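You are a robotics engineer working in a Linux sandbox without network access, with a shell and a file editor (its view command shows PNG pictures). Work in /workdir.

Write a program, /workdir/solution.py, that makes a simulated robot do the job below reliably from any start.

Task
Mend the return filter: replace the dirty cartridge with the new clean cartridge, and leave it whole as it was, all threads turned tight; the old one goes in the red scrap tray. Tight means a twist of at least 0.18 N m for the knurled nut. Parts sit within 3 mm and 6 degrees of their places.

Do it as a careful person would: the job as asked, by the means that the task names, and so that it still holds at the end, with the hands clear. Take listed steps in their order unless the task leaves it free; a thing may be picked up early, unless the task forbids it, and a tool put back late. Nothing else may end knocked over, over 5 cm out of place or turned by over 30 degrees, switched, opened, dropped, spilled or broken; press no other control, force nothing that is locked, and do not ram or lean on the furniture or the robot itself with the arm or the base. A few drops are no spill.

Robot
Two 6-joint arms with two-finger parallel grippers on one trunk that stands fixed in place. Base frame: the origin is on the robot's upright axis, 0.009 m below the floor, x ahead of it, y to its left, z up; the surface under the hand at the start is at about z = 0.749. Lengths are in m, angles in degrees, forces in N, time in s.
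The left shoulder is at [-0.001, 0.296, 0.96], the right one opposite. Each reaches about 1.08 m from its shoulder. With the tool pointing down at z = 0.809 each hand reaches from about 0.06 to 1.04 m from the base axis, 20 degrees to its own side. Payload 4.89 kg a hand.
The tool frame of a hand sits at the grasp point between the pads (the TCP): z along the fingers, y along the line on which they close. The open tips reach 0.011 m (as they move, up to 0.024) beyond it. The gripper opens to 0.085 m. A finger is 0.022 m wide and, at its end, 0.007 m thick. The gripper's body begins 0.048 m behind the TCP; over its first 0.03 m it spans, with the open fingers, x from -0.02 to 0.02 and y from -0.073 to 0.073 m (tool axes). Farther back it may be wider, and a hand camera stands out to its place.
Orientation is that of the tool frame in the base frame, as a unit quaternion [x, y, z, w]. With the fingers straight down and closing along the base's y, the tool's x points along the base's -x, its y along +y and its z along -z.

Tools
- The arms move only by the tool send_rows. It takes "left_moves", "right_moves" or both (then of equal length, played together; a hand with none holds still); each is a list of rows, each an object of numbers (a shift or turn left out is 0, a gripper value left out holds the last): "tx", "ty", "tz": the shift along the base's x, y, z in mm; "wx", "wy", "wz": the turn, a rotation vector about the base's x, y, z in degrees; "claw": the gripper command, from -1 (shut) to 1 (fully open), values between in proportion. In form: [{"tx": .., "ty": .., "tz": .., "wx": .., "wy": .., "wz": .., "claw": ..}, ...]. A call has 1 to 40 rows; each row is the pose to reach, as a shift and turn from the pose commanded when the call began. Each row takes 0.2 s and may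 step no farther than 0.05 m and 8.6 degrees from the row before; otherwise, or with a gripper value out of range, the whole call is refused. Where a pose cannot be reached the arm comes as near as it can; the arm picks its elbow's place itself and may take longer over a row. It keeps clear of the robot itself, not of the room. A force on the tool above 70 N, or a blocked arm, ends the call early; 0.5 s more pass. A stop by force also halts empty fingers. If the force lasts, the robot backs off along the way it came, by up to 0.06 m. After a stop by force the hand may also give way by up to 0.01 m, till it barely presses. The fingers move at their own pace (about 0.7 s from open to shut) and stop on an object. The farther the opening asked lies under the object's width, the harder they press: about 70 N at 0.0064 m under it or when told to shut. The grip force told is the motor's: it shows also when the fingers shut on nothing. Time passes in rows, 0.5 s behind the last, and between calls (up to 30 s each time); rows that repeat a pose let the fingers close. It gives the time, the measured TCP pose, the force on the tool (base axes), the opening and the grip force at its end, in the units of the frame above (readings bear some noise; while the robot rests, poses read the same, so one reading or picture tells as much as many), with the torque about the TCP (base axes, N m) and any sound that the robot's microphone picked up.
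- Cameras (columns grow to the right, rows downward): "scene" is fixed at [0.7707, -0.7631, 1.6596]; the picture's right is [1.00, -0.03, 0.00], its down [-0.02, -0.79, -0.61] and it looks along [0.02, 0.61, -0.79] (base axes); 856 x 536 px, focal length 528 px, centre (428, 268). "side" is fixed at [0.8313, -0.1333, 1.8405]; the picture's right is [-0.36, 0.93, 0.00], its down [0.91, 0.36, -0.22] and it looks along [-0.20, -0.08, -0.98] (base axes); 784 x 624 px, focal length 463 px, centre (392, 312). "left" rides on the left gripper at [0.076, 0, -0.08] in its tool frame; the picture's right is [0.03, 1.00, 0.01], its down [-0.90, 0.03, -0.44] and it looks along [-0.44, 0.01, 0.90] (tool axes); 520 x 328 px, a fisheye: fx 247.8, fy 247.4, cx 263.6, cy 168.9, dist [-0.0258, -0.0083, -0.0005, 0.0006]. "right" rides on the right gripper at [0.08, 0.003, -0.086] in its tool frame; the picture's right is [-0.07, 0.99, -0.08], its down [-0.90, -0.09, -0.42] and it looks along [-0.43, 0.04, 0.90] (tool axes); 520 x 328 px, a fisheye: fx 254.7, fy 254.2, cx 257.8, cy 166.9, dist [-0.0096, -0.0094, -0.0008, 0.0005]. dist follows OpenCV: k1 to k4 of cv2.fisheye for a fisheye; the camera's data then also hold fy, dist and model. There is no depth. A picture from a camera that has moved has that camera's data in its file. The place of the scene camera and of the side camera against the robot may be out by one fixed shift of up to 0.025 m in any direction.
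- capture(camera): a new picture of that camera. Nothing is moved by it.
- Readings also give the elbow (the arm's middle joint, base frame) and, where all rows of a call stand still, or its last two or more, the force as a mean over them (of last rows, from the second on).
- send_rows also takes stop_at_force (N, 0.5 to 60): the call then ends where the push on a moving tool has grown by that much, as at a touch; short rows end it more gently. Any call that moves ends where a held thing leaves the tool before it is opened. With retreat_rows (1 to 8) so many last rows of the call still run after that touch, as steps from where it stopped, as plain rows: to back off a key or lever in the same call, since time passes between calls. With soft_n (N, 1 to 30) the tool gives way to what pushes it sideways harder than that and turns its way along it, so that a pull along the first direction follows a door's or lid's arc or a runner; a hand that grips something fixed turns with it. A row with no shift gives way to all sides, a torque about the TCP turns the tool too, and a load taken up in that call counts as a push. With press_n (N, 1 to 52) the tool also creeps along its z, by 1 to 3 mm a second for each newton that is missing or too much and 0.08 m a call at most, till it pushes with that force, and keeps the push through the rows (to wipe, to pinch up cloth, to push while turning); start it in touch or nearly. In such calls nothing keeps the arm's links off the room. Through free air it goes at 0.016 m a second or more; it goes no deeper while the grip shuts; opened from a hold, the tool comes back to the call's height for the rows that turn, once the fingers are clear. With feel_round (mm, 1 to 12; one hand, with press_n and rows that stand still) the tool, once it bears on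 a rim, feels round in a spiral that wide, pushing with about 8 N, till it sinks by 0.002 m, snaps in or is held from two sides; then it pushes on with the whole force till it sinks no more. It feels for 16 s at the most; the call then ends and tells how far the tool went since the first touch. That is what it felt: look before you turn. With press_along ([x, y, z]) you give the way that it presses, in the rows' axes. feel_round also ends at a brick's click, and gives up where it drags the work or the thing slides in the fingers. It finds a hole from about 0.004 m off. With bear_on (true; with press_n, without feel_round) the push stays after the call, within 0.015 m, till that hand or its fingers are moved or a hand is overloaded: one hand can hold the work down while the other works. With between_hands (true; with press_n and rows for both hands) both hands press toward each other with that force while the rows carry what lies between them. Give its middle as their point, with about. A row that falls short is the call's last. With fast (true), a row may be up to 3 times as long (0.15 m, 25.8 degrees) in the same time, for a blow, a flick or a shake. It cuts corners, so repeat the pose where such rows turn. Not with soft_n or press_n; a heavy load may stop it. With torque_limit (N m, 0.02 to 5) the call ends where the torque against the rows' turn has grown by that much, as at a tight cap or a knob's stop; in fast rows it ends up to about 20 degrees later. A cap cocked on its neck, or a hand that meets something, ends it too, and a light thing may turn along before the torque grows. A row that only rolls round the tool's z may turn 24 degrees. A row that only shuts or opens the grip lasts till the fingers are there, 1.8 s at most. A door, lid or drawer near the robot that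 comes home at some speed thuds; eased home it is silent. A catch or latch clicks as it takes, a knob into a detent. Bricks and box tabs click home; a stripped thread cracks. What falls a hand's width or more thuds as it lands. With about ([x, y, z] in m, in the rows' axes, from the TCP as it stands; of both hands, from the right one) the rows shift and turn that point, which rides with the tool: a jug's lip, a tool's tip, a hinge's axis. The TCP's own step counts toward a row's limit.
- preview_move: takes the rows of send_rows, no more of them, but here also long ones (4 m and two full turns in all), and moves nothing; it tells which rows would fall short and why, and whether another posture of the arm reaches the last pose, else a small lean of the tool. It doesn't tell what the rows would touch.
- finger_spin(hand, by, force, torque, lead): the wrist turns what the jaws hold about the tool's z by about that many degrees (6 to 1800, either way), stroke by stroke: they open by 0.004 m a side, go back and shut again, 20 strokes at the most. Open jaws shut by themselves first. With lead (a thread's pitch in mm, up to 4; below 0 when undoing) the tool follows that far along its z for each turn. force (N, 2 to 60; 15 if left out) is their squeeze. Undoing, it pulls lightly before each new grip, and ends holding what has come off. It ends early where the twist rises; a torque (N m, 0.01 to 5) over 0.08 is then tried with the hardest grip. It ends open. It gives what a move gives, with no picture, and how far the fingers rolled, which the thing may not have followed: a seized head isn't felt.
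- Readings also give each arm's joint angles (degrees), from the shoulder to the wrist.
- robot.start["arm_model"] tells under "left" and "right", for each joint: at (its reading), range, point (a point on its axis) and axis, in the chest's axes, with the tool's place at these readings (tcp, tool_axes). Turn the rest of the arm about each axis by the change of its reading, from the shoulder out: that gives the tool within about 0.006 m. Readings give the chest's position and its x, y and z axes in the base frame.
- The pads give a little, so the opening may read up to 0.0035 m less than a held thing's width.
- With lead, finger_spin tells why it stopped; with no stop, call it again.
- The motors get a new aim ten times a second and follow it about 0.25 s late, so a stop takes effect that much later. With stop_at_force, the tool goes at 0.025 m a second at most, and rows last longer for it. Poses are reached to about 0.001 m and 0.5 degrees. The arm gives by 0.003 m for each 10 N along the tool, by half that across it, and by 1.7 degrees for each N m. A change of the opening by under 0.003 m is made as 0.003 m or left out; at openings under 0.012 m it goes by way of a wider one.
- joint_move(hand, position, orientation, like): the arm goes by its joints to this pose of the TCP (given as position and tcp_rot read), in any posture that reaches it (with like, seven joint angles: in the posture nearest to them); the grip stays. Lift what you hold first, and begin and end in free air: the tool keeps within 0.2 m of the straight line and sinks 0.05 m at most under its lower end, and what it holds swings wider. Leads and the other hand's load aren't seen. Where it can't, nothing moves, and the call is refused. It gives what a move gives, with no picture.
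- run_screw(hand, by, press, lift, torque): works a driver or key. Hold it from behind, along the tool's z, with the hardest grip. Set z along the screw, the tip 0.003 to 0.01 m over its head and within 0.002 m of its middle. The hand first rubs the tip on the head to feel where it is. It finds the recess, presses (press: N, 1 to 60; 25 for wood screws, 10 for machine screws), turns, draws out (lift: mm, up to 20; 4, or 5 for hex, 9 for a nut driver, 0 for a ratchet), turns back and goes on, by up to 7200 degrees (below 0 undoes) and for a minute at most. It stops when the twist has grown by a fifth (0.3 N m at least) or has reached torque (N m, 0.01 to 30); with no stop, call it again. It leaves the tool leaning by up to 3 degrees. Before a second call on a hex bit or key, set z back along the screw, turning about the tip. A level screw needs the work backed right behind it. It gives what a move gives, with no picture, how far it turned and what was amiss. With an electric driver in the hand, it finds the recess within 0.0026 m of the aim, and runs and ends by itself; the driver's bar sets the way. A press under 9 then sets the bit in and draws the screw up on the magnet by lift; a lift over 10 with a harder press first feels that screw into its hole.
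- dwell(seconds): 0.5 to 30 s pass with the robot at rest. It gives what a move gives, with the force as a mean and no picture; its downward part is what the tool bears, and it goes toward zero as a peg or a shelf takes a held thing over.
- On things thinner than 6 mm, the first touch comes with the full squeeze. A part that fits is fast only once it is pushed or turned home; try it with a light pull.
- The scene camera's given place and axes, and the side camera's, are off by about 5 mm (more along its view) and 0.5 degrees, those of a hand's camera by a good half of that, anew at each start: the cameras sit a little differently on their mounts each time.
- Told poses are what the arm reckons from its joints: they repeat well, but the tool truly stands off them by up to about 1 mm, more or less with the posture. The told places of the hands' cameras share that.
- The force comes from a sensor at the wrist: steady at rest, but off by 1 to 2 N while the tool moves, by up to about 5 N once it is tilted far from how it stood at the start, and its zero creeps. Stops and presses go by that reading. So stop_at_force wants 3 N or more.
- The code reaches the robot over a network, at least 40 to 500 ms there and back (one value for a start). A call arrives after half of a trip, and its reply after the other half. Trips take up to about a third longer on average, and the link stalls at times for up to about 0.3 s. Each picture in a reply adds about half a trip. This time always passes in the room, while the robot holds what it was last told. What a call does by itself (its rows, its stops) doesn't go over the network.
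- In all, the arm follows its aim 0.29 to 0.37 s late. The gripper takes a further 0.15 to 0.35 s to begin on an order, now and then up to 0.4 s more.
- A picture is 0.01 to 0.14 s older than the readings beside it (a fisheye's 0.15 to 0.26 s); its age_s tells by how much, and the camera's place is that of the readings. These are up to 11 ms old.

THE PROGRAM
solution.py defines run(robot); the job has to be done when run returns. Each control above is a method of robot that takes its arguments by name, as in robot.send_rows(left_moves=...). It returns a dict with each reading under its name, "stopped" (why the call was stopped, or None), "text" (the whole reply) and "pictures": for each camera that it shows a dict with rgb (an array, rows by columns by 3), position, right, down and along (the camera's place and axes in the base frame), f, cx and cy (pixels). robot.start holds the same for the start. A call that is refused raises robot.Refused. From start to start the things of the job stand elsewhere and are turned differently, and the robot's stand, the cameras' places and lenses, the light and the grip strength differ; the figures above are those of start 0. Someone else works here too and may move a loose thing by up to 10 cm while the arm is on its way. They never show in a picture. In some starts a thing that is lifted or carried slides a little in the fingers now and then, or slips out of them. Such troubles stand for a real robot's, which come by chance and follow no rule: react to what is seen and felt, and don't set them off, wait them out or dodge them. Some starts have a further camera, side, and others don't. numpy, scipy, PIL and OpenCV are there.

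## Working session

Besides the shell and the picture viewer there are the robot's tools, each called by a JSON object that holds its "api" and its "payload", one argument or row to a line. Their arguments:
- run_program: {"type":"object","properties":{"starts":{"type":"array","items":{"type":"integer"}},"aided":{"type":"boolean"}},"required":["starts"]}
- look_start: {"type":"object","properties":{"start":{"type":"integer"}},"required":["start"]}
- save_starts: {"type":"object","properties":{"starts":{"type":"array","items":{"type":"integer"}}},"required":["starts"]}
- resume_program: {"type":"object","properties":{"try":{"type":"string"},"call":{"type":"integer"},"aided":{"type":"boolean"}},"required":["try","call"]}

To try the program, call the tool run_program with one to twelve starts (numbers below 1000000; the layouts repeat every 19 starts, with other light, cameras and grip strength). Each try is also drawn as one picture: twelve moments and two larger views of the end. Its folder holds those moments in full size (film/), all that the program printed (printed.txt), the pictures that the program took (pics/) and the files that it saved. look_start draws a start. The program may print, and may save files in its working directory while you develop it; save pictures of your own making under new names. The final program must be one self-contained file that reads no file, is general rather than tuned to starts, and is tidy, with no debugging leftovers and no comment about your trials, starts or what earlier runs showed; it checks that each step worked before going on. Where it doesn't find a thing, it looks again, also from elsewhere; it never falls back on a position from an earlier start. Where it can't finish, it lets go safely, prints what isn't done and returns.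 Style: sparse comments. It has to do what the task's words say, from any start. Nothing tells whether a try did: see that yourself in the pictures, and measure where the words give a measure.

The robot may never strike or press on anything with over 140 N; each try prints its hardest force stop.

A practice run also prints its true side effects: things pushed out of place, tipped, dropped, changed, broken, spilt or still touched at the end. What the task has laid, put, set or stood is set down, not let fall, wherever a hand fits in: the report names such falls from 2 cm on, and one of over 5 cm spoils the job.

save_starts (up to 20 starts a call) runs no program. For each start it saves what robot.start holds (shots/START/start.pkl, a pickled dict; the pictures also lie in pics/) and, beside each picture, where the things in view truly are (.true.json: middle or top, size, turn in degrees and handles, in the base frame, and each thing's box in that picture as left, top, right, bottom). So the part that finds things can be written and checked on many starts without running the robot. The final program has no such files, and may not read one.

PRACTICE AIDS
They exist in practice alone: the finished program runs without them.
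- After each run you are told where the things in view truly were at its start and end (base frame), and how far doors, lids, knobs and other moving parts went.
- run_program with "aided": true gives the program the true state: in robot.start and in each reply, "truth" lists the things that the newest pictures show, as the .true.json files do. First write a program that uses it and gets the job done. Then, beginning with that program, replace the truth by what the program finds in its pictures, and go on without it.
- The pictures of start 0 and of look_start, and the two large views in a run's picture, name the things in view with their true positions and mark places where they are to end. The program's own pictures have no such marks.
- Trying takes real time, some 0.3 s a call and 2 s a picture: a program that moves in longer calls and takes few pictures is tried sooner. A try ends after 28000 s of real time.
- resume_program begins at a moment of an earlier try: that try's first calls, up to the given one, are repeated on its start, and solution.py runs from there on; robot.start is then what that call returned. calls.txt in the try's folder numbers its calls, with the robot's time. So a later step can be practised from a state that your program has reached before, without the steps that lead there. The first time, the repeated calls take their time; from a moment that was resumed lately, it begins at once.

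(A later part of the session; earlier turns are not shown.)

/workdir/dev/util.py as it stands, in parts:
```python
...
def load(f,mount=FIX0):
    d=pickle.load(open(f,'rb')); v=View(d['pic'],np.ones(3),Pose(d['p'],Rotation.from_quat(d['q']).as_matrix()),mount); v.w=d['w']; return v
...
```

```bash
cd /workdir && ls && wc -l src/*.py && cat src/10_camera.py src/20_shapes.py
```

```text
dev
pics
runs
shots
solution.py
src
start0
  164 src/10_camera.py
  106 src/20_shapes.py
   48 src/30_fit.py
  102 src/35_find.py
  169 src/40_arm.py
  589 total
"""Changes the return filter's cartridge, guided by one hand's camera and by touch."""
import cv2
import numpy as np
from scipy.optimize import least_squares
from scipy.spatial.transform import Rotation

X, Y, Z = np.eye(3)
MM = 0.001


class Failed(Exception):
    """A step cannot be finished."""


class Lost(Exception):
    """The held part has left the fingers."""


def turn(axis, degrees):
    return Rotation.from_rotvec(np.asarray(axis) * degrees, degrees=True).as_matrix()


def rotvec(matrix):
    return Rotation.from_matrix(matrix).as_rotvec(degrees=True)


def heading(degrees):
    return np.array([np.cos(np.radians(degrees)), np.sin(np.radians(degrees)), 0.0])


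def bearing(vector):
    return float(np.degrees(np.arctan2(vector[1], vector[0])))


def wrap(angle, period=360.0):
    return (angle + period / 2) % period - period / 2


def norm(vector):
    return np.linalg.norm(vector, axis=-1)


def at_height(point, z):
    return np.array([point[0], point[1], z])


class Pose:
    def __init__(self, p, R=None):
        self.p = np.array(p, float)
        self.R = np.eye(3) if R is None else R

    def __call__(self, points):
        return np.asarray(points) @ self.R.T + self.p

    def __mul__(self, other):
        return Pose(self(other.p), self.R @ other.R)

    def inverse(self):
        return Pose(-self.p @ self.R, self.R.T)

    def shifted(self, by):
        return Pose(self.p + by, self.R)

    @property
    def yaw(self):
        return bearing(self.R[:, 0])

    @property
    def tilt(self):
        return float(np.degrees(np.arccos(np.clip(self.R[2, 2], -1, 1))))


def white_balance(picture):
    """Channel gains that make the picture's prevailing colour, that of bench and floor, grey."""
    rgb = cv2.blur(np.asarray(picture["rgb"], np.float32), (4, 4))[::4, ::4].reshape(-1, 3)
    rgb = rgb[(rgb.min(1) > 30) & (rgb.max(1) < 250)]
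    tint = np.log(rgb / rgb[:, 1:2])
    grey = np.median(tint, 0)
    for _ in range(3):
        grey = np.average(tint, 0, rgb.min(1) ** 2 * np.exp(-(norm(tint - grey) / 0.13) ** 2))
    return np.exp(-grey)


class View:
    """A picture with its camera; `mount` corrects a hand camera's place in the tool frame."""

    def __init__(self, picture, gains=None, tool=None, mount=np.zeros(6), screens=()):
        self.picture, self.tool, self.screens = picture, tool, list(screens)
        self.rgb = (picture["rgb"] * (white_balance(picture) if gains is None else gains)).astype(np.float32)
        self.focal = np.array([picture["f"], picture.get("fy", picture["f"])])
        self.centre = np.array([picture["cx"], picture["cy"]])
        self.dist = picture["dist"] if picture.get("model") == "fisheye" else None
        self.tone = cv2.GaussianBlur(np.sqrt(self.rgb + 8) * 20, (0, 0), 0.7)
        self.remount(mount)

    def remount(self, mount):
        T = self.tool.R if self.tool else np.eye(3)
        axes = np.array([self.picture[k] for k in ("right", "down", "along")]).T
        self.eye = np.array(self.picture["position"]) + T @ mount[:3]
        self.axes = Rotation.from_rotvec(T @ mount[3:]).as_matrix() @ axes

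    def bend(self, angle):
        if self.dist is None:
            return np.tan(np.minimum(angle, 1.5))
        k, a = self.dist, np.minimum(angle, 1.5) ** 2
        return angle * (1 + a * (k[0] + a * (k[1] + a * (k[2] + a * k[3]))))

    def project(self, points):
        c = (np.asarray(points) - self.eye) @ self.axes
        r = np.hypot(c[..., 0], c[..., 1]) + 1e-12
        return self.centre + self.focal * c[..., :2] * (self.bend(np.arctan2(r, c[..., 2])) / r)[..., None]

    def on_plane(self, pixels, z):
        d = (np.asarray(pixels, float) - self.centre) / self.focal
        r = norm(d)[..., None] + 1e-12
        angles = np.linspace(0, 1.45, 1500)
        a = np.interp(r, self.bend(angles), angles)
        ray = np.concatenate([d / r * np.sin(a), np.cos(a)], -1) @ self.axes.T
        return self.eye + ray * (z - self.eye[2]) / np.minimum(ray[..., 2:], -1e-3)

    def inside(self, pixels, margin=3):
        h, w = self.rgb.shape[:2]
        u, v = pixels[..., 0], pixels[..., 1]
        ok = (u >= margin) & (v >= margin) & (u < w - 1 - margin) & (v < h - 1 - margin)
        return ok if self.dist is None else ok & (norm(pixels - self.centre) < 0.47 * w - margin)

    def sample(self, image, pixels):
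        q = np.asarray(pixels, np.float32)
        flat = q.ndim == 2
        q = q[None] if flat else q
        got = cv2.remap(image, q[..., 0], q[..., 1], cv2.INTER_LINEAR, borderMode=cv2.BORDER_REPLICATE)
        return got[0] if flat else got

    def sees(self, points, others=()):
        ok = self.inside(self.project(points))
        for shape, pose in self.screens + list(others):
            ok &= ~shape.hides(pose, points, self.eye)
        return ok


def plane_grid(centre, half, step):
    offsets = np.arange(-half, half + step / 2, step)
    return centre + offsets[None, :, None] * X + offsets[:, None, None] * Y


def is_green(rgb):
    r, g, b = np.moveaxis(rgb, -1, 0)
    return (g > 1.07 * r + 2) & (g * g > 1.2 * r * b) & (g > b) & (b > 0.6 * g)


def is_orange(rgb):
    r, g, b = np.moveaxis(rgb, -1, 0)
    return (r > 1.35 * g) & (r > 1.6 * b) & (r > 35)


def is_brass(rgb):
    r, g, b = np.moveaxis(rgb, -1, 0)
    return (g > 1.5 * b + 5) & (r > 0.95 * g) & (r < 1.5 * g)


def blobs(mask, least):
    count, labels, stats, centres = cv2.connectedComponentsWithStats(mask.astype(np.uint8))
    order = sorted(range(1, count), key=lambda k: -stats[k, cv2.CC_STAT_AREA])
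    return [(labels == k, centres[k]) for k in order if stats[k, cv2.CC_STAT_AREA] >= least]


def ring(radius, corners=24, x=0.0, y=0.0):
    a = np.arange(corners) * 2 * np.pi / corners
    return np.c_[x + radius * np.cos(a), y + radius * np.sin(a)]


def box(half_x, half_y, x=0.0, y=0.0):
    return np.array([[half_x, half_y], [-half_x, half_y], [-half_x, -half_y], [half_x, -half_y]]) + [x, y]


def hull(*outlines):
    points = np.concatenate(outlines).astype(np.float32)
    return cv2.convexHull(points)[:, 0].astype(float)


class Shape:
    """Upright convex prisms (outline, foot, top) and flat marks (outline, height), given in mm."""

    def __init__(self, prisms, marks=(), size=1.0, spacing=1.5):
        k = size * MM
        self.spacing = spacing * k
        self.prisms = [(o * k, z0 * k, z1 * k) for o, z0, z1 in prisms]
        self.height = max(z1 for _, _, z1 in self.prisms)
        self.middle = Z * self.height / 2
        self.corners = [np.r_[np.c_[o, np.full(len(o), z0)], np.c_[o, np.full(len(o), z1)]]
                        for o, z0, z1 in self.prisms]
        self.radius = max(norm(o).max() for o, _, _ in self.prisms)
        self.planes = []
        for o, z0, z1 in self.prisms:
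            side = np.roll(o, -1, 0) - o
            n = np.c_[side[:, 1], -side[:, 0], np.zeros(len(o))] / norm(side)[:, None]
            self.planes.append((np.r_[n, [Z, -Z]], np.r_[(n[:, :2] * o).sum(1), z1, -z0]))
        loops = [(o, z) for o, z0, z1 in self.prisms for z in (z0, z1)] + [(o * k, z * k) for o, z in marks]
        self.rims = [np.concatenate(part) for part in zip(*(self.trace(o, z) for o, z in loops))]

    def trace(self, outline, z):
        side = np.roll(outline, -1, 0) - outline
        ends = np.cumsum(norm(side))
        count = max(int(ends[-1] / self.spacing), 12)
        along = (np.arange(count) + 0.5) * ends[-1] / count
        i = np.searchsorted(ends, along)
        tangent = side[i] / norm(side[i])[:, None]
        points = outline[i] + side[i] - tangent * (ends[i] - along)[:, None]
        return np.c_[points, np.full(count, z)], np.c_[tangent, np.zeros(count)]

    def hides(self, pose, points, eye):
        back = pose.inverse()
        start = back(points)
        ray = back(eye) - start
        hidden = np.zeros(start.shape[:-1], bool)
        for normals, offsets in self.planes:
            gap = offsets - 0.15 * MM - start @ normals.T
            rate = ray @ normals.T + 1e-12
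            enter = np.where(rate < 0, gap / rate, 0).max(-1)
            leave = np.where(rate > 0, gap / rate, 1).min(-1)
            hidden |= enter < leave
        return hidden

    def edges(self, pose, view, others=()):
        """Points and tangents, in the shape's frame, of the edges that the view can show."""
        eye = pose.inverse()(view.eye)
        points, tangents = [self.rims[0]], [self.rims[1]]
        for (o, z0, z1), (normals, offsets) in zip(self.prisms, self.planes):
            faces = (normals @ eye > offsets)[:-2]
            shown = faces != np.roll(faces, 1) if len(o) > 8 else faces | np.roll(faces, 1)
            heights = np.arange(z0 + self.spacing / 2, z1, self.spacing)
            for corner in o[shown]:
                points.append(np.c_[np.tile(corner, (len(heights), 1)), heights])
                tangents.append(np.tile(Z, (len(heights), 1)))
        points, tangents = np.concatenate(points), np.concatenate(tangents)
        sight = (points - eye) / norm(points - eye)[:, None]
        ok = view.sees(pose(points), [(self, pose)] + list(others)) & (norm(np.cross(sight, tangents)) > 0.25)
        return points[ok], tangents[ok]

    def silhouette(self, pose, view):
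        mask = np.zeros(view.rgb.shape[:2], np.uint8)
        for corners in self.corners:
            outline = cv2.convexHull(np.round(view.project(pose(corners)) * 8).astype(np.int32))
            cv2.fillConvexPoly(mask, outline, 1, shift=3)
        return mask > 0


# The parts' drawings in mm; their true size is measured as one common factor.
BOLT_X, BOLT_Y, BOLT_TOP = 67.6, 43.1, 12.7
STUD_X, STUD_TOP, PITCH = 64.5, 77.3, 1.25
PLATE_TOP, FLANGE_TOP, COVER_FLANGE, DOME_TOP = 10.6, 60.6, 7.6, 49.5
BOWL_FLOOR, CARTRIDGE_TOP, VALVE_STUB = 17.6, 68.3, 9.8
FLANGE = hull(ring(31.4, 36), ring(13.7, 24, STUD_X), ring(13.7, 24, -STUD_X))
BOLTS = np.array([[i * BOLT_X, j * BOLT_Y, BOLT_TOP] for i in (-1, 1) for j in (-1, 1)]) * MM
DRAWINGS = {
    "housing": ([(box(78.5, 54), 0, PLATE_TOP), (ring(28), PLATE_TOP, 51.2), (box(10, 42), 20, 40),
                 (FLANGE, 51.2, FLANGE_TOP)]
                + [(ring(3.2, 12, x), FLANGE_TOP, STUD_TOP) for x in (-STUD_X, STUD_X)], [], 3.0),
    "cover": ([(FLANGE, 0, COVER_FLANGE), (ring(27.7, 36), COVER_FLANGE, 46.2), (ring(13.5, 6), 48.4, 63.4)],
              [(ring(4.3, 24, x), COVER_FLANGE) for x in (-STUD_X, STUD_X)], 2.0),
    "cartridge": ([(ring(21.2, 36), 3, CARTRIDGE_TOP)], [(ring(9), CARTRIDGE_TOP), (ring(9), 0)], 1.5),
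    "valve": ([(ring(7.4), 0, VALVE_STUB), (ring(14.7), VALVE_STUB, 12.5), (ring(13.3, 6), 12.5, 25.5)],
              [(ring(6), 25.5)], 1.0),
    "nut": ([(ring(7.2), 0, 5.4), (ring(12.5), 5.4, 16.7)], [(ring(3.8), 16.7), (ring(3.8), 0)], 0.8),
}


def make_shape(kind, size):
    prisms, marks, spacing = DRAWINGS[kind]
    return Shape(prisms, marks, size, spacing)
```

```bash
cd /workdir && cat src/30_fit.py src/35_find.py src/40_arm.py
```

```text
def edge_offsets(view, points, tangents, reach):
    """For each model edge point: its pixel, its normal, and the offset and strength of the nearest real edge."""
    pixels = view.project(points)
    along = view.project(points + tangents * 0.2 * MM) - pixels
    normals = along[:, ::-1] * [1, -1] / (norm(along)[:, None] + 1e-12)
    steps = np.arange(-reach - 1, reach + 1.01, 0.5)
    profile = view.sample(view.tone, pixels[:, None] + normals[:, None] * steps[:, None])
    slope = norm(profile[:, 2:] - profile[:, :-2])
    before, here, after, steps = slope[:, :-2], slope[:, 1:-1], slope[:, 2:], steps[2:-2]
    merit = np.sqrt(here) * ((here >= before) & (here > after)) * np.exp(-0.7 * (steps / reach) ** 2)
    pick = np.arange(len(points)), merit.argmax(1)
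    a, b, c = before[pick], here[pick], after[pick]
    offsets = steps[pick[1]] + np.clip(0.25 * (a - c) / np.minimum(a - 2 * b + c, -1e-6), -0.25, 0.25)
    return pixels, normals, offsets, b * (merit[pick] > 0)


def fit_edges(shape, pose, views, slide=(X, Y), spin=(), others=(), reaches=(5, 3, 2, 1.5)):
    """Moves the shape along and about the given axes onto the pictures' edges; gives it with its support."""
    def moved(start, x):
        shift = sum((d * v * MM for d, v in zip(slide, x)), np.zeros(3))
        R = turn(sum((d * v for d, v in zip(spin, x[len(slide):])), np.zeros(3)), 1.0)
        middle = start(shape.middle)
        return Pose(middle + shift + R @ (start.p - middle), R @ start.R)

    count, support = len(slide) + len(spin), 0.0
    for reach in reaches:
        rows = []
        for view in views:
            points, tangents = shape.edges(pose, view, others)
            if len(points) < 20:
                continue
            pixels, normals, offsets, strength = edge_offsets(view, pose(points), tangents @ pose.R.T, reach)
            rates = [((view.project(moved(pose, e * 0.1)(points)) - pixels) * normals).sum(1) * 10
                     for e in np.eye(count)]
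            rows.append(np.column_stack(rates + [offsets, strength]))
        if not rows:
            return pose, 0.0
        rows = np.concatenate(rows)
        J, offsets, trust = rows[:, :-2], rows[:, -2], np.clip((rows[:, -1] - 5) / 10, 0, 1)
        x = np.zeros(count)
        for width in (reach, reach / 2, reach / 3):
            w = trust / (1 + ((offsets - J @ x) / width) ** 2)
            x = np.linalg.solve(J.T @ (J * w[:, None]) + 0.3 * np.eye(count), J.T @ (w * offsets))
        pose = moved(pose, x)
        support = float(np.mean(trust * np.exp(-0.5 * ((offsets - J @ x) / 0.9) ** 2)))
    return pose, support


def board_mask(view, z):
    """The grid of a level plane, its colours, and which of its cells lie within the green board."""
    grid = plane_grid(np.array([0.85, 0.0, z]), 0.9, 4 * MM)
    pixels = view.project(grid)
    rgb = view.sample(cv2.GaussianBlur(view.rgb, (0, 0), 1.0), pixels) * view.inside(pixels)[..., None]
    green = cv2.morphologyEx(is_green(rgb).astype(np.uint8), cv2.MORPH_OPEN, np.ones((3, 3)))
    best, most = np.zeros(green.shape, bool), 0
    for blob, _ in blobs(green, 1500)[:4]:
        outline = cv2.convexHull(cv2.findNonZero(blob.astype(np.uint8)))
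        filled = cv2.fillConvexPoly(np.zeros_like(green), outline, 1) > 0
        merit = min((is_orange(rgb) & filled).sum(), 500) * (blob.sum() / filled.sum()) ** 2
        if merit > most:
            best, most = filled, merit
    return grid, rgb, best


def spot_housing(view, z):
    """Roughly where an orange thing stands on a dark plate on the board, or None."""
    grid, rgb, board = board_mask(view, z + 0.06)
    if not board.any():
        return None
    dark = (rgb.max(2) < 0.75 * np.median(rgb[board][:, 1])) & rgb.any(2) & ~is_green(rgb) & ~is_orange(rgb)
    best, most = None, 40
    for blob, _ in blobs(is_orange(rgb), 150):
        centre = grid[blob].mean(0)
        plate = (dark & board & (norm(grid - centre) < 0.11)).sum()
        if board[blob].mean() > 0.5 and plate / blob.sum() > 0.12 and plate > most:
            best, most = at_height(centre, z), plate
    return best


def bolt_response(view, centre, half):
    grid = plane_grid(centre, half, MM)
    pixels = view.project(grid)
    light = cv2.GaussianBlur(np.sqrt(view.sample(view.rgb.min(2), pixels) + 8), (0, 0), 1.2)
    collar = cv2.circle(np.zeros((17, 17), np.uint8), (8, 8), 8, 1)
    return np.clip(light - cv2.dilate(light, collar), 0, 3) * view.inside(pixels)


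def match_bolts(view, guess, size, spread):
    """The housing's pose, up to half a turn, at which its bolt pattern meets the most bright spots."""
    half = round(spread + 0.1, 3)
    response = bolt_response(view, guess + Z * BOLT_TOP * MM * size, half)
    response = cv2.GaussianBlur(cv2.dilate(response, np.ones((7, 7))), (0, 0), 2)
    middle, span = len(response) // 2, int(spread / MM)
    best, most = None, 0
    for factor in (0.94, 1.0, 1.06):
        for yaw in range(-90, 90, 2):
            corners = np.round(Pose([0, 0, 0], turn(Z, yaw))(BOLTS * size * factor) / MM).astype(int) + middle
            total = sum(response[y - span:y + span + 1, x - span:x + span + 1] for x, y, _ in corners)
            if total.max() > most:
                y, x = np.unravel_index(total.argmax(), total.shape)
                best, most = Pose(guess + np.array([x - span, y - span, 0]) * MM, turn(Z, yaw)), total.max()
    return best


def bolt_pixels(view, bolts, others, slack):
    """The index and exact pixel of each bolt head that shows whole within `slack` of where it is expected."""
    found = []
    for index, bolt in enumerate(bolts):
        if not view.sees(bolt + np.c_[ring(6.5 * MM, 8), np.zeros(8)], others).all():
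            continue
        step = 0.25 * MM
        grid = plane_grid(bolt, slack + 8 * MM, step)
        pixels = view.project(grid)
        light = view.sample(view.rgb.mean(2), pixels)
        response = cv2.resize(bolt_response(view, bolt, slack + 8 * MM), light.shape) * (norm(grid - bolt) < slack)
        if response.max() < 1:
            continue
        distance = norm(grid - grid[response > 0.8 * response.max()].mean(0))
        high, low = np.median(light[distance < 2.5 * MM]), np.median(light[np.abs(distance - 8 * MM) < MM])
        weight = np.clip((light - low) / max(high - low, 1) * 2.5 - 0.75, 0, 1) * (distance < 7.5 * MM)
        if 35 < weight.sum() * (step / MM) ** 2 < 110:
            found.append((index, (pixels * weight[..., None]).sum((0, 1)) / weight.sum()))
    return found


def calibrate(views, housing, felt_z=None):
    """Solves for the housing's pose and size and the camera's mount from the bolt heads in the views."""
    def unpack(x):
        return Pose(x[:3] * MM, turn(Z, x[3])), x[4] / 100, x[5:] * MM

    def misfit(x, seen):
        pose, size, mount = unpack(x)
        errors = [x[5:8] / 10, x[8:] / 18, [(x[4] - 98) / 15], [0 if felt_z is None else x[2] - felt_z / MM]]
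        for view, found in zip(views, seen):
            view.remount(mount)
            errors += [view.project(pose(BOLTS[index] * size)) - pixel for index, pixel in found]
        return np.concatenate(errors)

    x = np.r_[housing.p / MM, housing.yaw, 98, np.zeros(6)]
    for slack in (12 * MM, 5 * MM):
        pose, size, _ = unpack(x)
        body = [(make_shape("housing", size), pose), (make_shape("cover", size), pose.shifted(Z * FLANGE_TOP * MM))]
        body += [(make_shape("nut", size), Pose(pose(np.array([side * STUD_X, 0, 69]) * MM * size)))
                 for side in (-1, 1)]
        seen = [bolt_pixels(view, pose(BOLTS * size), body, slack) for view in views]
        x = least_squares(misfit, x, args=(seen,), loss="cauchy" if slack < 0.01 else "soft_l1", f_scale=0.5).x
    errors = misfit(x, seen)[8:].reshape(-1, 2)
    return (*unpack(x), int((norm(errors) < 1).sum()))


DOWN = turn(Y, 180)
FULL_OPEN = 0.085
ROW_KEYS = ("tx", "ty", "tz", "wx", "wy", "wz")


def pointing(yaw, lean=0.0):
    """Fingers down with the camera behind them, seen along `yaw`; `lean` swings the tips forward."""
    return turn(Z, yaw) @ turn(Y, -lean) @ DOWN


def swing_and_yaw(R):
    axis = np.cross(-Z, R[:, 2])
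    swing = axis / (norm(axis) + 1e-12) * np.degrees(np.arctan2(norm(axis), -R[2, 2]))
    return swing, bearing(turn(swing, -1.0) @ -R[:, 0])


def tip_reach(opening):
    return float(np.interp(opening, [0, 0.025, 0.045, 0.065, 0.085], [0.0237, 0.0238, 0.0218, 0.0177, 0.011]))


def finger_shape(opening):
    half, tip = opening / MM / 2, tip_reach(opening) / MM
    pads = [(box(11.5, 5, 0, side * (half + 4)), tip - 40, tip + 0.5) for side in (-1, 1)]
    links = [(box(15, 14, 0, side * (half + 14)), -50, tip - 33) for side in (-1, 1)]
    return Shape(pads + links + [(box(38, 60), -80, -52)], spacing=50)


class Linkage:
    """The arm's geometry: where its links lie for a tool pose."""

    def __init__(self, start, hand):
        model = start["arm_model"][hand]
        point, across = np.array(model["point"]), np.array(model["axis"][1])
        self.base = point[0] + start["chest position"]
        self.upper_side, self.fore_side, self.wrist_side = (point[[1, 3, 5]] - point[0]) @ across
        flat = point - np.outer(point @ across, across)
        self.upper, self.fore = norm(flat[3] - flat[1]), norm(flat[4] - flat[3])
        to_tool = np.array(model["tcp"]) - point[5]
        self.knuckle = abs(to_tool @ model["axis"][5])
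        self.hand = np.sqrt(to_tool @ to_tool - self.knuckle ** 2)

    def azimuth(self, point):
        d = (point - self.base)[:2]
        return bearing(d) - np.degrees(np.arcsin(np.clip(self.wrist_side / norm(d), -1, 1)))

    def solve(self, tool):
        """Gives the elbow's bend, the wrist's roll and the links as (end, end, radius), or None out of reach."""
        along = tool.R[:, 2]
        wrist = tool.p - self.hand * along
        ahead = heading(self.azimuth(wrist))
        across = np.cross(Z, ahead)
        knuckle = np.cross(along, across)
        if norm(knuckle) < 0.4:
            return None
        knuckle /= norm(knuckle)
        inner = wrist - self.knuckle * knuckle
        out, up = (inner - self.base) @ ahead, inner[2] - self.base[2]
        cosine = (out ** 2 + up ** 2 - self.upper ** 2 - self.fore ** 2) / (2 * self.upper * self.fore)
        if not -0.9 < cosine < 1:
            return None
        bend = np.arccos(cosine)
        rise = np.arctan2(up, out) + np.arctan2(self.fore * np.sin(bend), self.upper + self.fore * cosine)
        elbow = self.base + self.upper * (ahead * np.cos(rise) + Z * np.sin(rise))
        outer = inner + across * (self.fore_side - self.wrist_side)
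        cap = across * np.sign(self.wrist_side) * 0.02
        links = [(self.base + across * self.upper_side, elbow + across * self.upper_side, 0.055),
                 (elbow + across * self.upper_side + cap, elbow - cap, 0.06),
                 (elbow + across * self.fore_side, outer, 0.042), (outer - cap, inner, 0.044),
                 (inner - 0.025 * knuckle, wrist, 0.044), (wrist, tool.p - 0.09 * along, 0.044)]
        roll = np.degrees(np.arctan2(-tool.R[:, 1] @ knuckle, -tool.R[:, 0] @ knuckle))
        return np.degrees(bend), roll, links

    def reaches(self, tool, least_bend=18.0):
        found = self.solve(tool)
        return found is not None and found[0] > least_bend and abs(found[1]) < 166

    def way(self, start, goal, shares):
        """Poses on the straight way, turning round the side that the wrist allows."""
        (swing0, yaw0), (swing1, yaw1) = swing_and_yaw(start.R), swing_and_yaw(goal.R)
        ahead0, ahead1 = (self.azimuth(t.p - self.hand * t.R[:, 2]) for t in (start, goal))
        yaw0, yaw1 = ahead0 + wrap(yaw0 - ahead0), ahead1 + wrap(yaw1 - ahead1)
        length, angle = norm(goal.p - start.p), abs(yaw1 - yaw0) + norm(swing1 - swing0)
        return [Pose(start.p + f * (goal.p - start.p),
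                     turn(swing0 + f * (swing1 - swing0), 1.0) @ pointing(yaw0 + f * (yaw1 - yaw0)))
                for f in shares(length, angle)]


def eased(length, angle):
    count = int(np.ceil(max(length / 0.03, angle / 8.0, 0.5))) + 2
    steps = np.minimum(np.minimum(np.arange(1, count + 1), np.arange(count, 0, -1)), 3)
    return np.cumsum(steps) / steps.sum()


class Arm:
    def __init__(self, robot, hand):
        self.robot, self.hand = robot, hand
        self.reading = robot.start
        self.linkage = Linkage(robot.start, hand)
        self.mount = np.zeros(6)
        self.gains = white_balance(robot.start["pictures"][hand])

    @property
    def tool(self):
        return Pose(self.reading[self.hand + "_position"],
                    Rotation.from_quat(self.reading[self.hand + "_tcp_rot"]).as_matrix())

    @property
    def opening(self):
        return self.reading[self.hand + "_gripper_width"]

    def send(self, rows, **options):
        self.reading = self.robot.send_rows(**{self.hand + "_moves": rows}, **options)
        return self.reading["stopped"]

    @staticmethod
    def row(shift=np.zeros(3), spin=np.zeros(3), opening=None):
        row = dict(zip(ROW_KEYS, map(float, np.r_[shift / MM, spin])))
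        if opening is not None:
            row["claw"] = float(np.clip(2 * opening / FULL_OPEN - 1, -1, 1))
        return row

    def move(self, *goals, opening=None):
        """Runs through the goals on straight lines; gives the reason if it was stopped."""
        origin, poses = self.tool, []
        for start, goal in zip((origin,) + goals, goals):
            poses += self.linkage.way(start, goal, eased)
        while poses:
            rows = []
            while poses and len(rows) < 40 and norm(rotvec(poses[0].R @ origin.R.T)) < 170:
                last = poses.pop(0)
                rows.append(self.row(last.p - origin.p, rotvec(last.R @ origin.R.T), opening))
            origin = last
            if self.send(rows):
                break
        return self.reading["stopped"]

    def settle(self, goal, tolerance=0.45 * MM):
        """Corrects by small hops, since the joints ignore the tiniest steps."""
        for _ in range(5):
            error, twist = goal.p - self.tool.p, rotvec(goal.R @ self.tool.R.T)
            if norm(error[:2]) < tolerance and abs(error[2]) < 2 * tolerance and norm(twist) < 0.35:
                return
            if norm(error) > 0.01 or norm(twist) > 3:
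                stopped = self.move(goal)
            else:
                gain = 0.7 if norm(error) < 1.5 * MM else 1.0
                stopped = self.send([self.row(gain * error + Z * hop * MM, 0.7 * twist) for hop in (4, 4, 0, 0)])
            if stopped:
                return
            tolerance += 0.07 * MM

    def feel(self, shift, force=5.0, step=2.5 * MM):
        """Moves slowly until it meets something; tells whether it was stopped."""
        count = int(np.clip(np.ceil(norm(shift) / step), 1, 39))
        rows = [self.row(shift * (k + 1) / count) for k in range(count)]
        return bool(self.send(rows + rows[-1:], stop_at_force=force))

    def grip(self, opening):
        self.send([self.row(opening=opening)] * 3)

    def spin(self, **options):
        self.reading = self.robot.finger_spin(hand=self.hand, **options)
        return self.reading["stopped"] or ""

    def look(self):
        picture = self.robot.capture(camera=self.hand)["pictures"][self.hand]
        return View(picture, self.gains, self.tool, self.mount, [(finger_shape(self.opening), self.tool)])
```

```bash
cd /workdir && cat dev/util.py dev/base.py && ls dev runs 2>/dev/null; ls shots/0 shots/0/pics; nproc; free -g
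```

```text
import glob,pickle,os
os.chdir('/workdir')
for f in sorted(glob.glob('src/*.py')): exec(compile(open(f).read(),f,'exec'))
np.set_printoptions(precision=4,suppress=True,linewidth=170)
FIX0=np.load('dev/fix0.npy')[6:]
def load(f,mount=FIX0):
    d=pickle.load(open(f,'rb')); v=View(d['pic'],np.ones(3),Pose(d['p'],Rotation.from_quat(d['q']).as_matrix()),mount); v.w=d['w']; return v
def overlay(v,items,size=440,pad=1.25):
    pts=np.concatenate([v.project(p(s.edges(p,v,[i for i in items if i[1] is not p])[0])) for s,p in items])
    lo,hi=pts.min(0),pts.max(0); c=(lo+hi)/2; k=size/((hi-lo).max()*pad)
    M=np.array([[k,0,size/2-k*c[0]],[0,k,size/2-k*c[1]]])
    im=cv2.warpAffine((255*(v.rgb/255)**0.7),M,(size,size),flags=cv2.INTER_CUBIC).clip(0,255).astype(np.uint8)[...,::-1].copy()
    for q in pts: cv2.circle(im,tuple(np.round((q*k+M[:,2])*8).astype(int).tolist()),7,(255,255,0),-1,cv2.LINE_AA,3)
    return im
def sheet(ims,cols,out='pics/z.png'):
    ims=list(ims)+[ims[0]*0]*(-len(ims)%cols)
    cv2.imwrite(out,np.vstack([np.hstack(ims[i:i+cols]) for i in range(0,len(ims),cols)]))
import numpy as np, cv2, pickle
from scipy.spatial.transform import Rotation as Rot

DOWN = Rot.from_quat([0, 1, 0, 0])
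def down(yaw, lean=0.0):
    return Rot.from_euler('z', yaw, degrees=True) * Rot.from_euler('y', -lean, degrees=True) * DOWN

class Arm:
    def __init__(s, robot, hand):
        s.robot, s.hand, s.last = robot, hand, robot.start
        s.shots = []
    def take(s, r, tag=''):
        s.last = r
        h = s.hand
        print(f"[{tag}] t={r['t']} p={r[h+'_position']} yaw={s.yaw:.1f} F={r[h+'_ft_force']} M={r[h+'_moment']} w={r[h+'_gripper_width']} g={r[h+'_finger_force']} q7={r[h+'_joint angles'][6]} stop={str(r['stopped'])[:25]}")
        extra = [l for l in r['text'].split('\n') if not l.startswith(('left', 'right', 'chest', 't:', 'stops so', 'stopped in row'))]
        if extra: print('    ', extra)
        return r
    @property
    def p(s): return np.array(s.last[s.hand + '_position'])
    @property
    def R(s): return Rot.from_quat(s.last[s.hand + '_tcp_rot'])
    @property
    def F(s): return np.array(s.last[s.hand + '_ft_force'])
    @property
    def w(s): return s.last[s.hand + '_gripper_width']
    @property
    def yaw(s):
        y = s.R.apply([0, 1, 0]); return np.degrees(np.arctan2(-y[0], y[1]))
    def rows(s, rows, tag='rows', **k):
        return s.take(s.robot.send_rows(**{s.hand + '_moves': rows}, **k), tag)
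    def rel(s, d=(0, 0, 0), w=(0, 0, 0), width=None, step=0.03, hold=1, tag='rel', **k):
        d = np.array(d, float); w = np.array(w, float)
        n = int(max(1, np.ceil(np.linalg.norm(d) / step), np.ceil(np.linalg.norm(w) / 8)))
        rows = []
        for f in list(np.arange(1, n + 1) / n) + [1] * hold:
            r = dict(zip(('tx', 'ty', 'tz', 'wx', 'wy', 'wz'), map(float, np.r_[d * 1000, w] * f)))
            if width is not None: r['claw'] = float(np.clip(width / 0.085 * 2 - 1, -1, 1))
            rows.append(r)
        return s.rows(rows, tag, **k)
    def go(s, p, R=None, tag='go', **k):
        w = (R * s.R.inv()).as_rotvec(degrees=True) if R is not None else (0, 0, 0)
        return s.rel(np.array(p) - s.p, w, tag=tag + str(np.round(p, 4)), **k)
    def grip(s, width, hold=2):
        return s.rel(width=width, hold=hold, tag='grip')
    def snap(s, name, cam=None):
        r = s.robot.capture(camera=cam or s.hand)
        pic = r['pictures'][cam or s.hand]
        if s.hand + '_position' in r: s.last = r
        pickle.dump(dict(pic=pic, p=s.p, q=s.R.as_quat(), w=s.w, truth=r.get('truth')), open(name + '.pkl', 'wb'))
        return r
def things(r):
    t = r['truth']
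    return t['things'] if isinstance(t, dict) else t
dev:
base.py
cal0.py
cam0.py
e1.py
e2.py
e3.py
e4.py
e5.py
e6.py
fix0.npy
g1.py
g2.py
k1.py
k2.py
mont.py
t1.py
t2.py
util.py

runs:
002_start0
003_start0
004_start0
005_start0
006_start0
008_start0
009_start0
shots/0:
pics
start.pkl

shots/0/pics:
000_left.json
000_left.png
000_left.true.json
000_right.json
000_right.png
000_right.true.json
000_scene.json
000_scene.png
000_scene.true.json
000_side.json
000_side.png
000_side.true.json
2
               total        used        free      shared  buff/cache   available
Mem:               3           0           3           0           0           3
Swap:              0           0           0
```

View /workdir/start0/pics/000_scene.png

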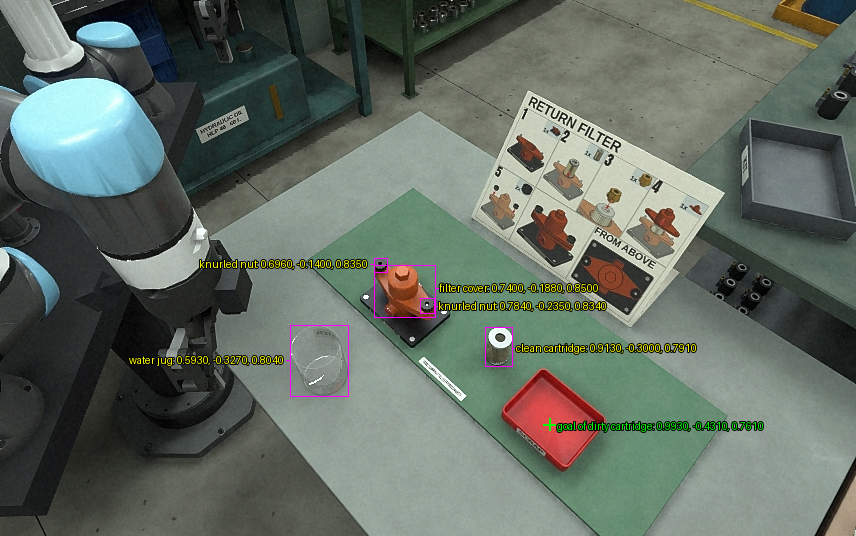

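```bash
cd /workdir && cat dev/k1.py; cat dev/mont.py; ls runs/003_start0 runs/005_start0; python3 -c "
import json
d=json.load(open('shots/10/pics/000_scene.true.json'))
print(json.dumps(d)[:3500])"
```

```text
from util import *
import json
st=pickle.load(open('shots/0/start.pkl','rb')); K=Linkage(st,'right'); print(vars(K)); print(vars(Linkage(st,'left')))
b,r,l=K.solve(Pose([0.9908,-0.4282,0.8334],pointing(135.3,-22))); print(b,r,l[2][0])
for i in range(19):
    T={t['name']:t for t in json.load(open(f'shots/{i}/pics/000_scene.true.json'))['things'][::-1]}
    c=np.array(T['filter cover']['centre']); yaw=T['red scrap tray']['yaw']; tr=np.array(T['red scrap tray']['top']); zb=tr[2]-.004
    B=Pose(at_height(c,zb),turn(Z,yaw)); out=[]
    for hand in('right','left'):
      K=Linkage(st,hand); best=(-9,)
      for du,dv in[(0,0),(-.025,.015),(-.025,-.015)]:
        for y in range(-180,180,15):
          for lean in range(-35,36,5):
            R=pointing(y,lean); t=Pose(tr+B.R@[du,dv,.06]-R[:,2]*.012,R)
            if not(K.reaches(t) and K.reaches(t.shifted(Z*.045),12)): continue
            cl=9
            for a,b,r in K.solve(t)[2]:
                p=B.inverse()(a+np.linspace(0,1,20)[:,None]*(b-a))
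                d=np.hypot(np.maximum(np.abs(p[:,1]+.245)-.055,0),np.maximum(p[:,2]-.262,0))-r; cl=min(cl,d.min())
            best=max(best,(round(float(cl),3),du,dv,y,lean))
      out.append(best)
    print(i,yaw,out)
import sys,pickle,numpy as np,cv2
# mont.py out cols scale files...
out,cols,sc=sys.argv[1],int(sys.argv[2]),float(sys.argv[3])
ims=[]
for f in sys.argv[4:]:
    im=pickle.load(open(f,'rb'))['pic']['rgb'][...,::-1].copy() if f.endswith('pkl') else cv2.imread(f)
    im=cv2.resize(im,None,fx=sc,fy=sc,interpolation=cv2.INTER_CUBIC if sc>1 else cv2.INTER_AREA)
    cv2.putText(im,'/'.join(x for x in f.split('/')[1:] if x!='pics'),(4,14),0,0.45,(0,255,255),1)
    ims.append(im)
h=max(i.shape[0] for i in ims);w=max(i.shape[1] for i in ims)
W=np.zeros((h*-(-len(ims)//cols),w*cols,3),np.uint8)
for k,i in enumerate(ims): W[k//cols*h:k//cols*h+i.shape[0],k%cols*w:k%cols*w+i.shape[1]]=i
cv2.imwrite(out,W)
runs/003_start0:
calls.txt
cov0.pkl
cov1.pkl
cov2.pkl
cov3.pkl
cov4.pkl
cov5.pkl
film
film.png
in0.pkl
in1.pkl
in2.pkl
inn0.pkl
inn1.pkl
inn2.pkl
n0_0.pkl
n0_1.pkl
n0_over.pkl
n0_parked.pkl
n0_up.pkl
n0_up2.pkl
n1_0.pkl
n1_1.pkl
n1_2.pkl
n1_3.pkl
n1_over.pkl
n1_parked.pkl
n1_up.pkl
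n1_up2.pkl
pics
printed.txt
solution.py

runs/005_start0:
calls.txt
d0.pkl
d1.pkl
d2.pkl
d3.pkl
d3s.pkl
d3t.pkl
d4.pkl
film
film.png
k0.pkl
k1.pkl
k2.pkl
k3.pkl
k4.pkl
k5.pkl
k6.pkl
pics
printed.txt
solution.py
v0.pkl
v1.pkl
v2.pkl
v3.pkl
w0.pkl
w1.pkl
w2.pkl
w3.pkl
x0.pkl
x1.pkl
x2.pkl
x3.pkl
x4.pkl
y0.pkl
y1.pkl
y2.pkl
y3.pkl
z0.pkl
z1.pkl
z2.pkl
{"time_s": 0.0, "things": [{"name": "clean cartridge", "centre": [0.948, -0.298, 0.784], "size": [0.041, 0.041, 0.065], "yaw": -42.0, "tilt": 0, "foot_top_z": [0.751, 0.816], "box": [467, 320, 494, 358]}, {"name": "filter cover", "centre": [0.766, -0.201, 0.839], "size": [0.148, 0.059, 0.06], "yaw": -42.0, "tilt": 0, "foot_top_z": [0.809, 0.869], "box": [359, 240, 414, 298]}, {"name": "knurled nut", "centre": [0.721, -0.16, 0.825], "size": [0.024, 0.024, 0.016], "yaw": 167.0, "tilt": 0, "foot_top_z": [0.817, 0.832], "box": [359, 233, 373, 247]}, {"name": "knurled nut", "centre": [0.811, -0.242, 0.824], "size": [0.024, 0.024, 0.016], "yaw": -42.0, "tilt": 0, "foot_top_z": [0.816, 0.832], "box": [399, 278, 414, 294]}, {"name": "red scrap tray", "top": [1.038, -0.422, 0.755], "size": [0.136, 0.101], "yaw": -42.0}, {"name": "motor oil bottle", "centre": [0.577, -0.364, 0.856], "size": [0.117, 0.058, 0.227], "yaw": 49.0, "tilt": 0, "foot_top_z": [0.743, 0.97], "box": [199, 270, 295, 375]}, {"name": "degreaser spray bottle", "centre": [0.758, -0.525, 0.878], "size": [0.111, 0.058, 0.27], "yaw": -33.0, "tilt": 0, "foot_top_z": [0.743, 1.013], "box": [274, 368, 369, 491]}, {"name": "filter bowl", "centre": [0.766, -0.201, 0.788], "size": [0.148, 0.102, 0.073], "yaw": -42.0, "tilt": 0, "foot_top_z": [0.751, 0.824], "box": [344, 239, 433, 327]}, {"name": "motor oil bottle", "centre": [0.753, 0.345, 0.856], "size": [0.117, 0.058, 0.227],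 "yaw": -44.0, "tilt": 0, "foot_top_z": [0.743, 0.97], "box": [409, 2, 454, 110]}]}
```

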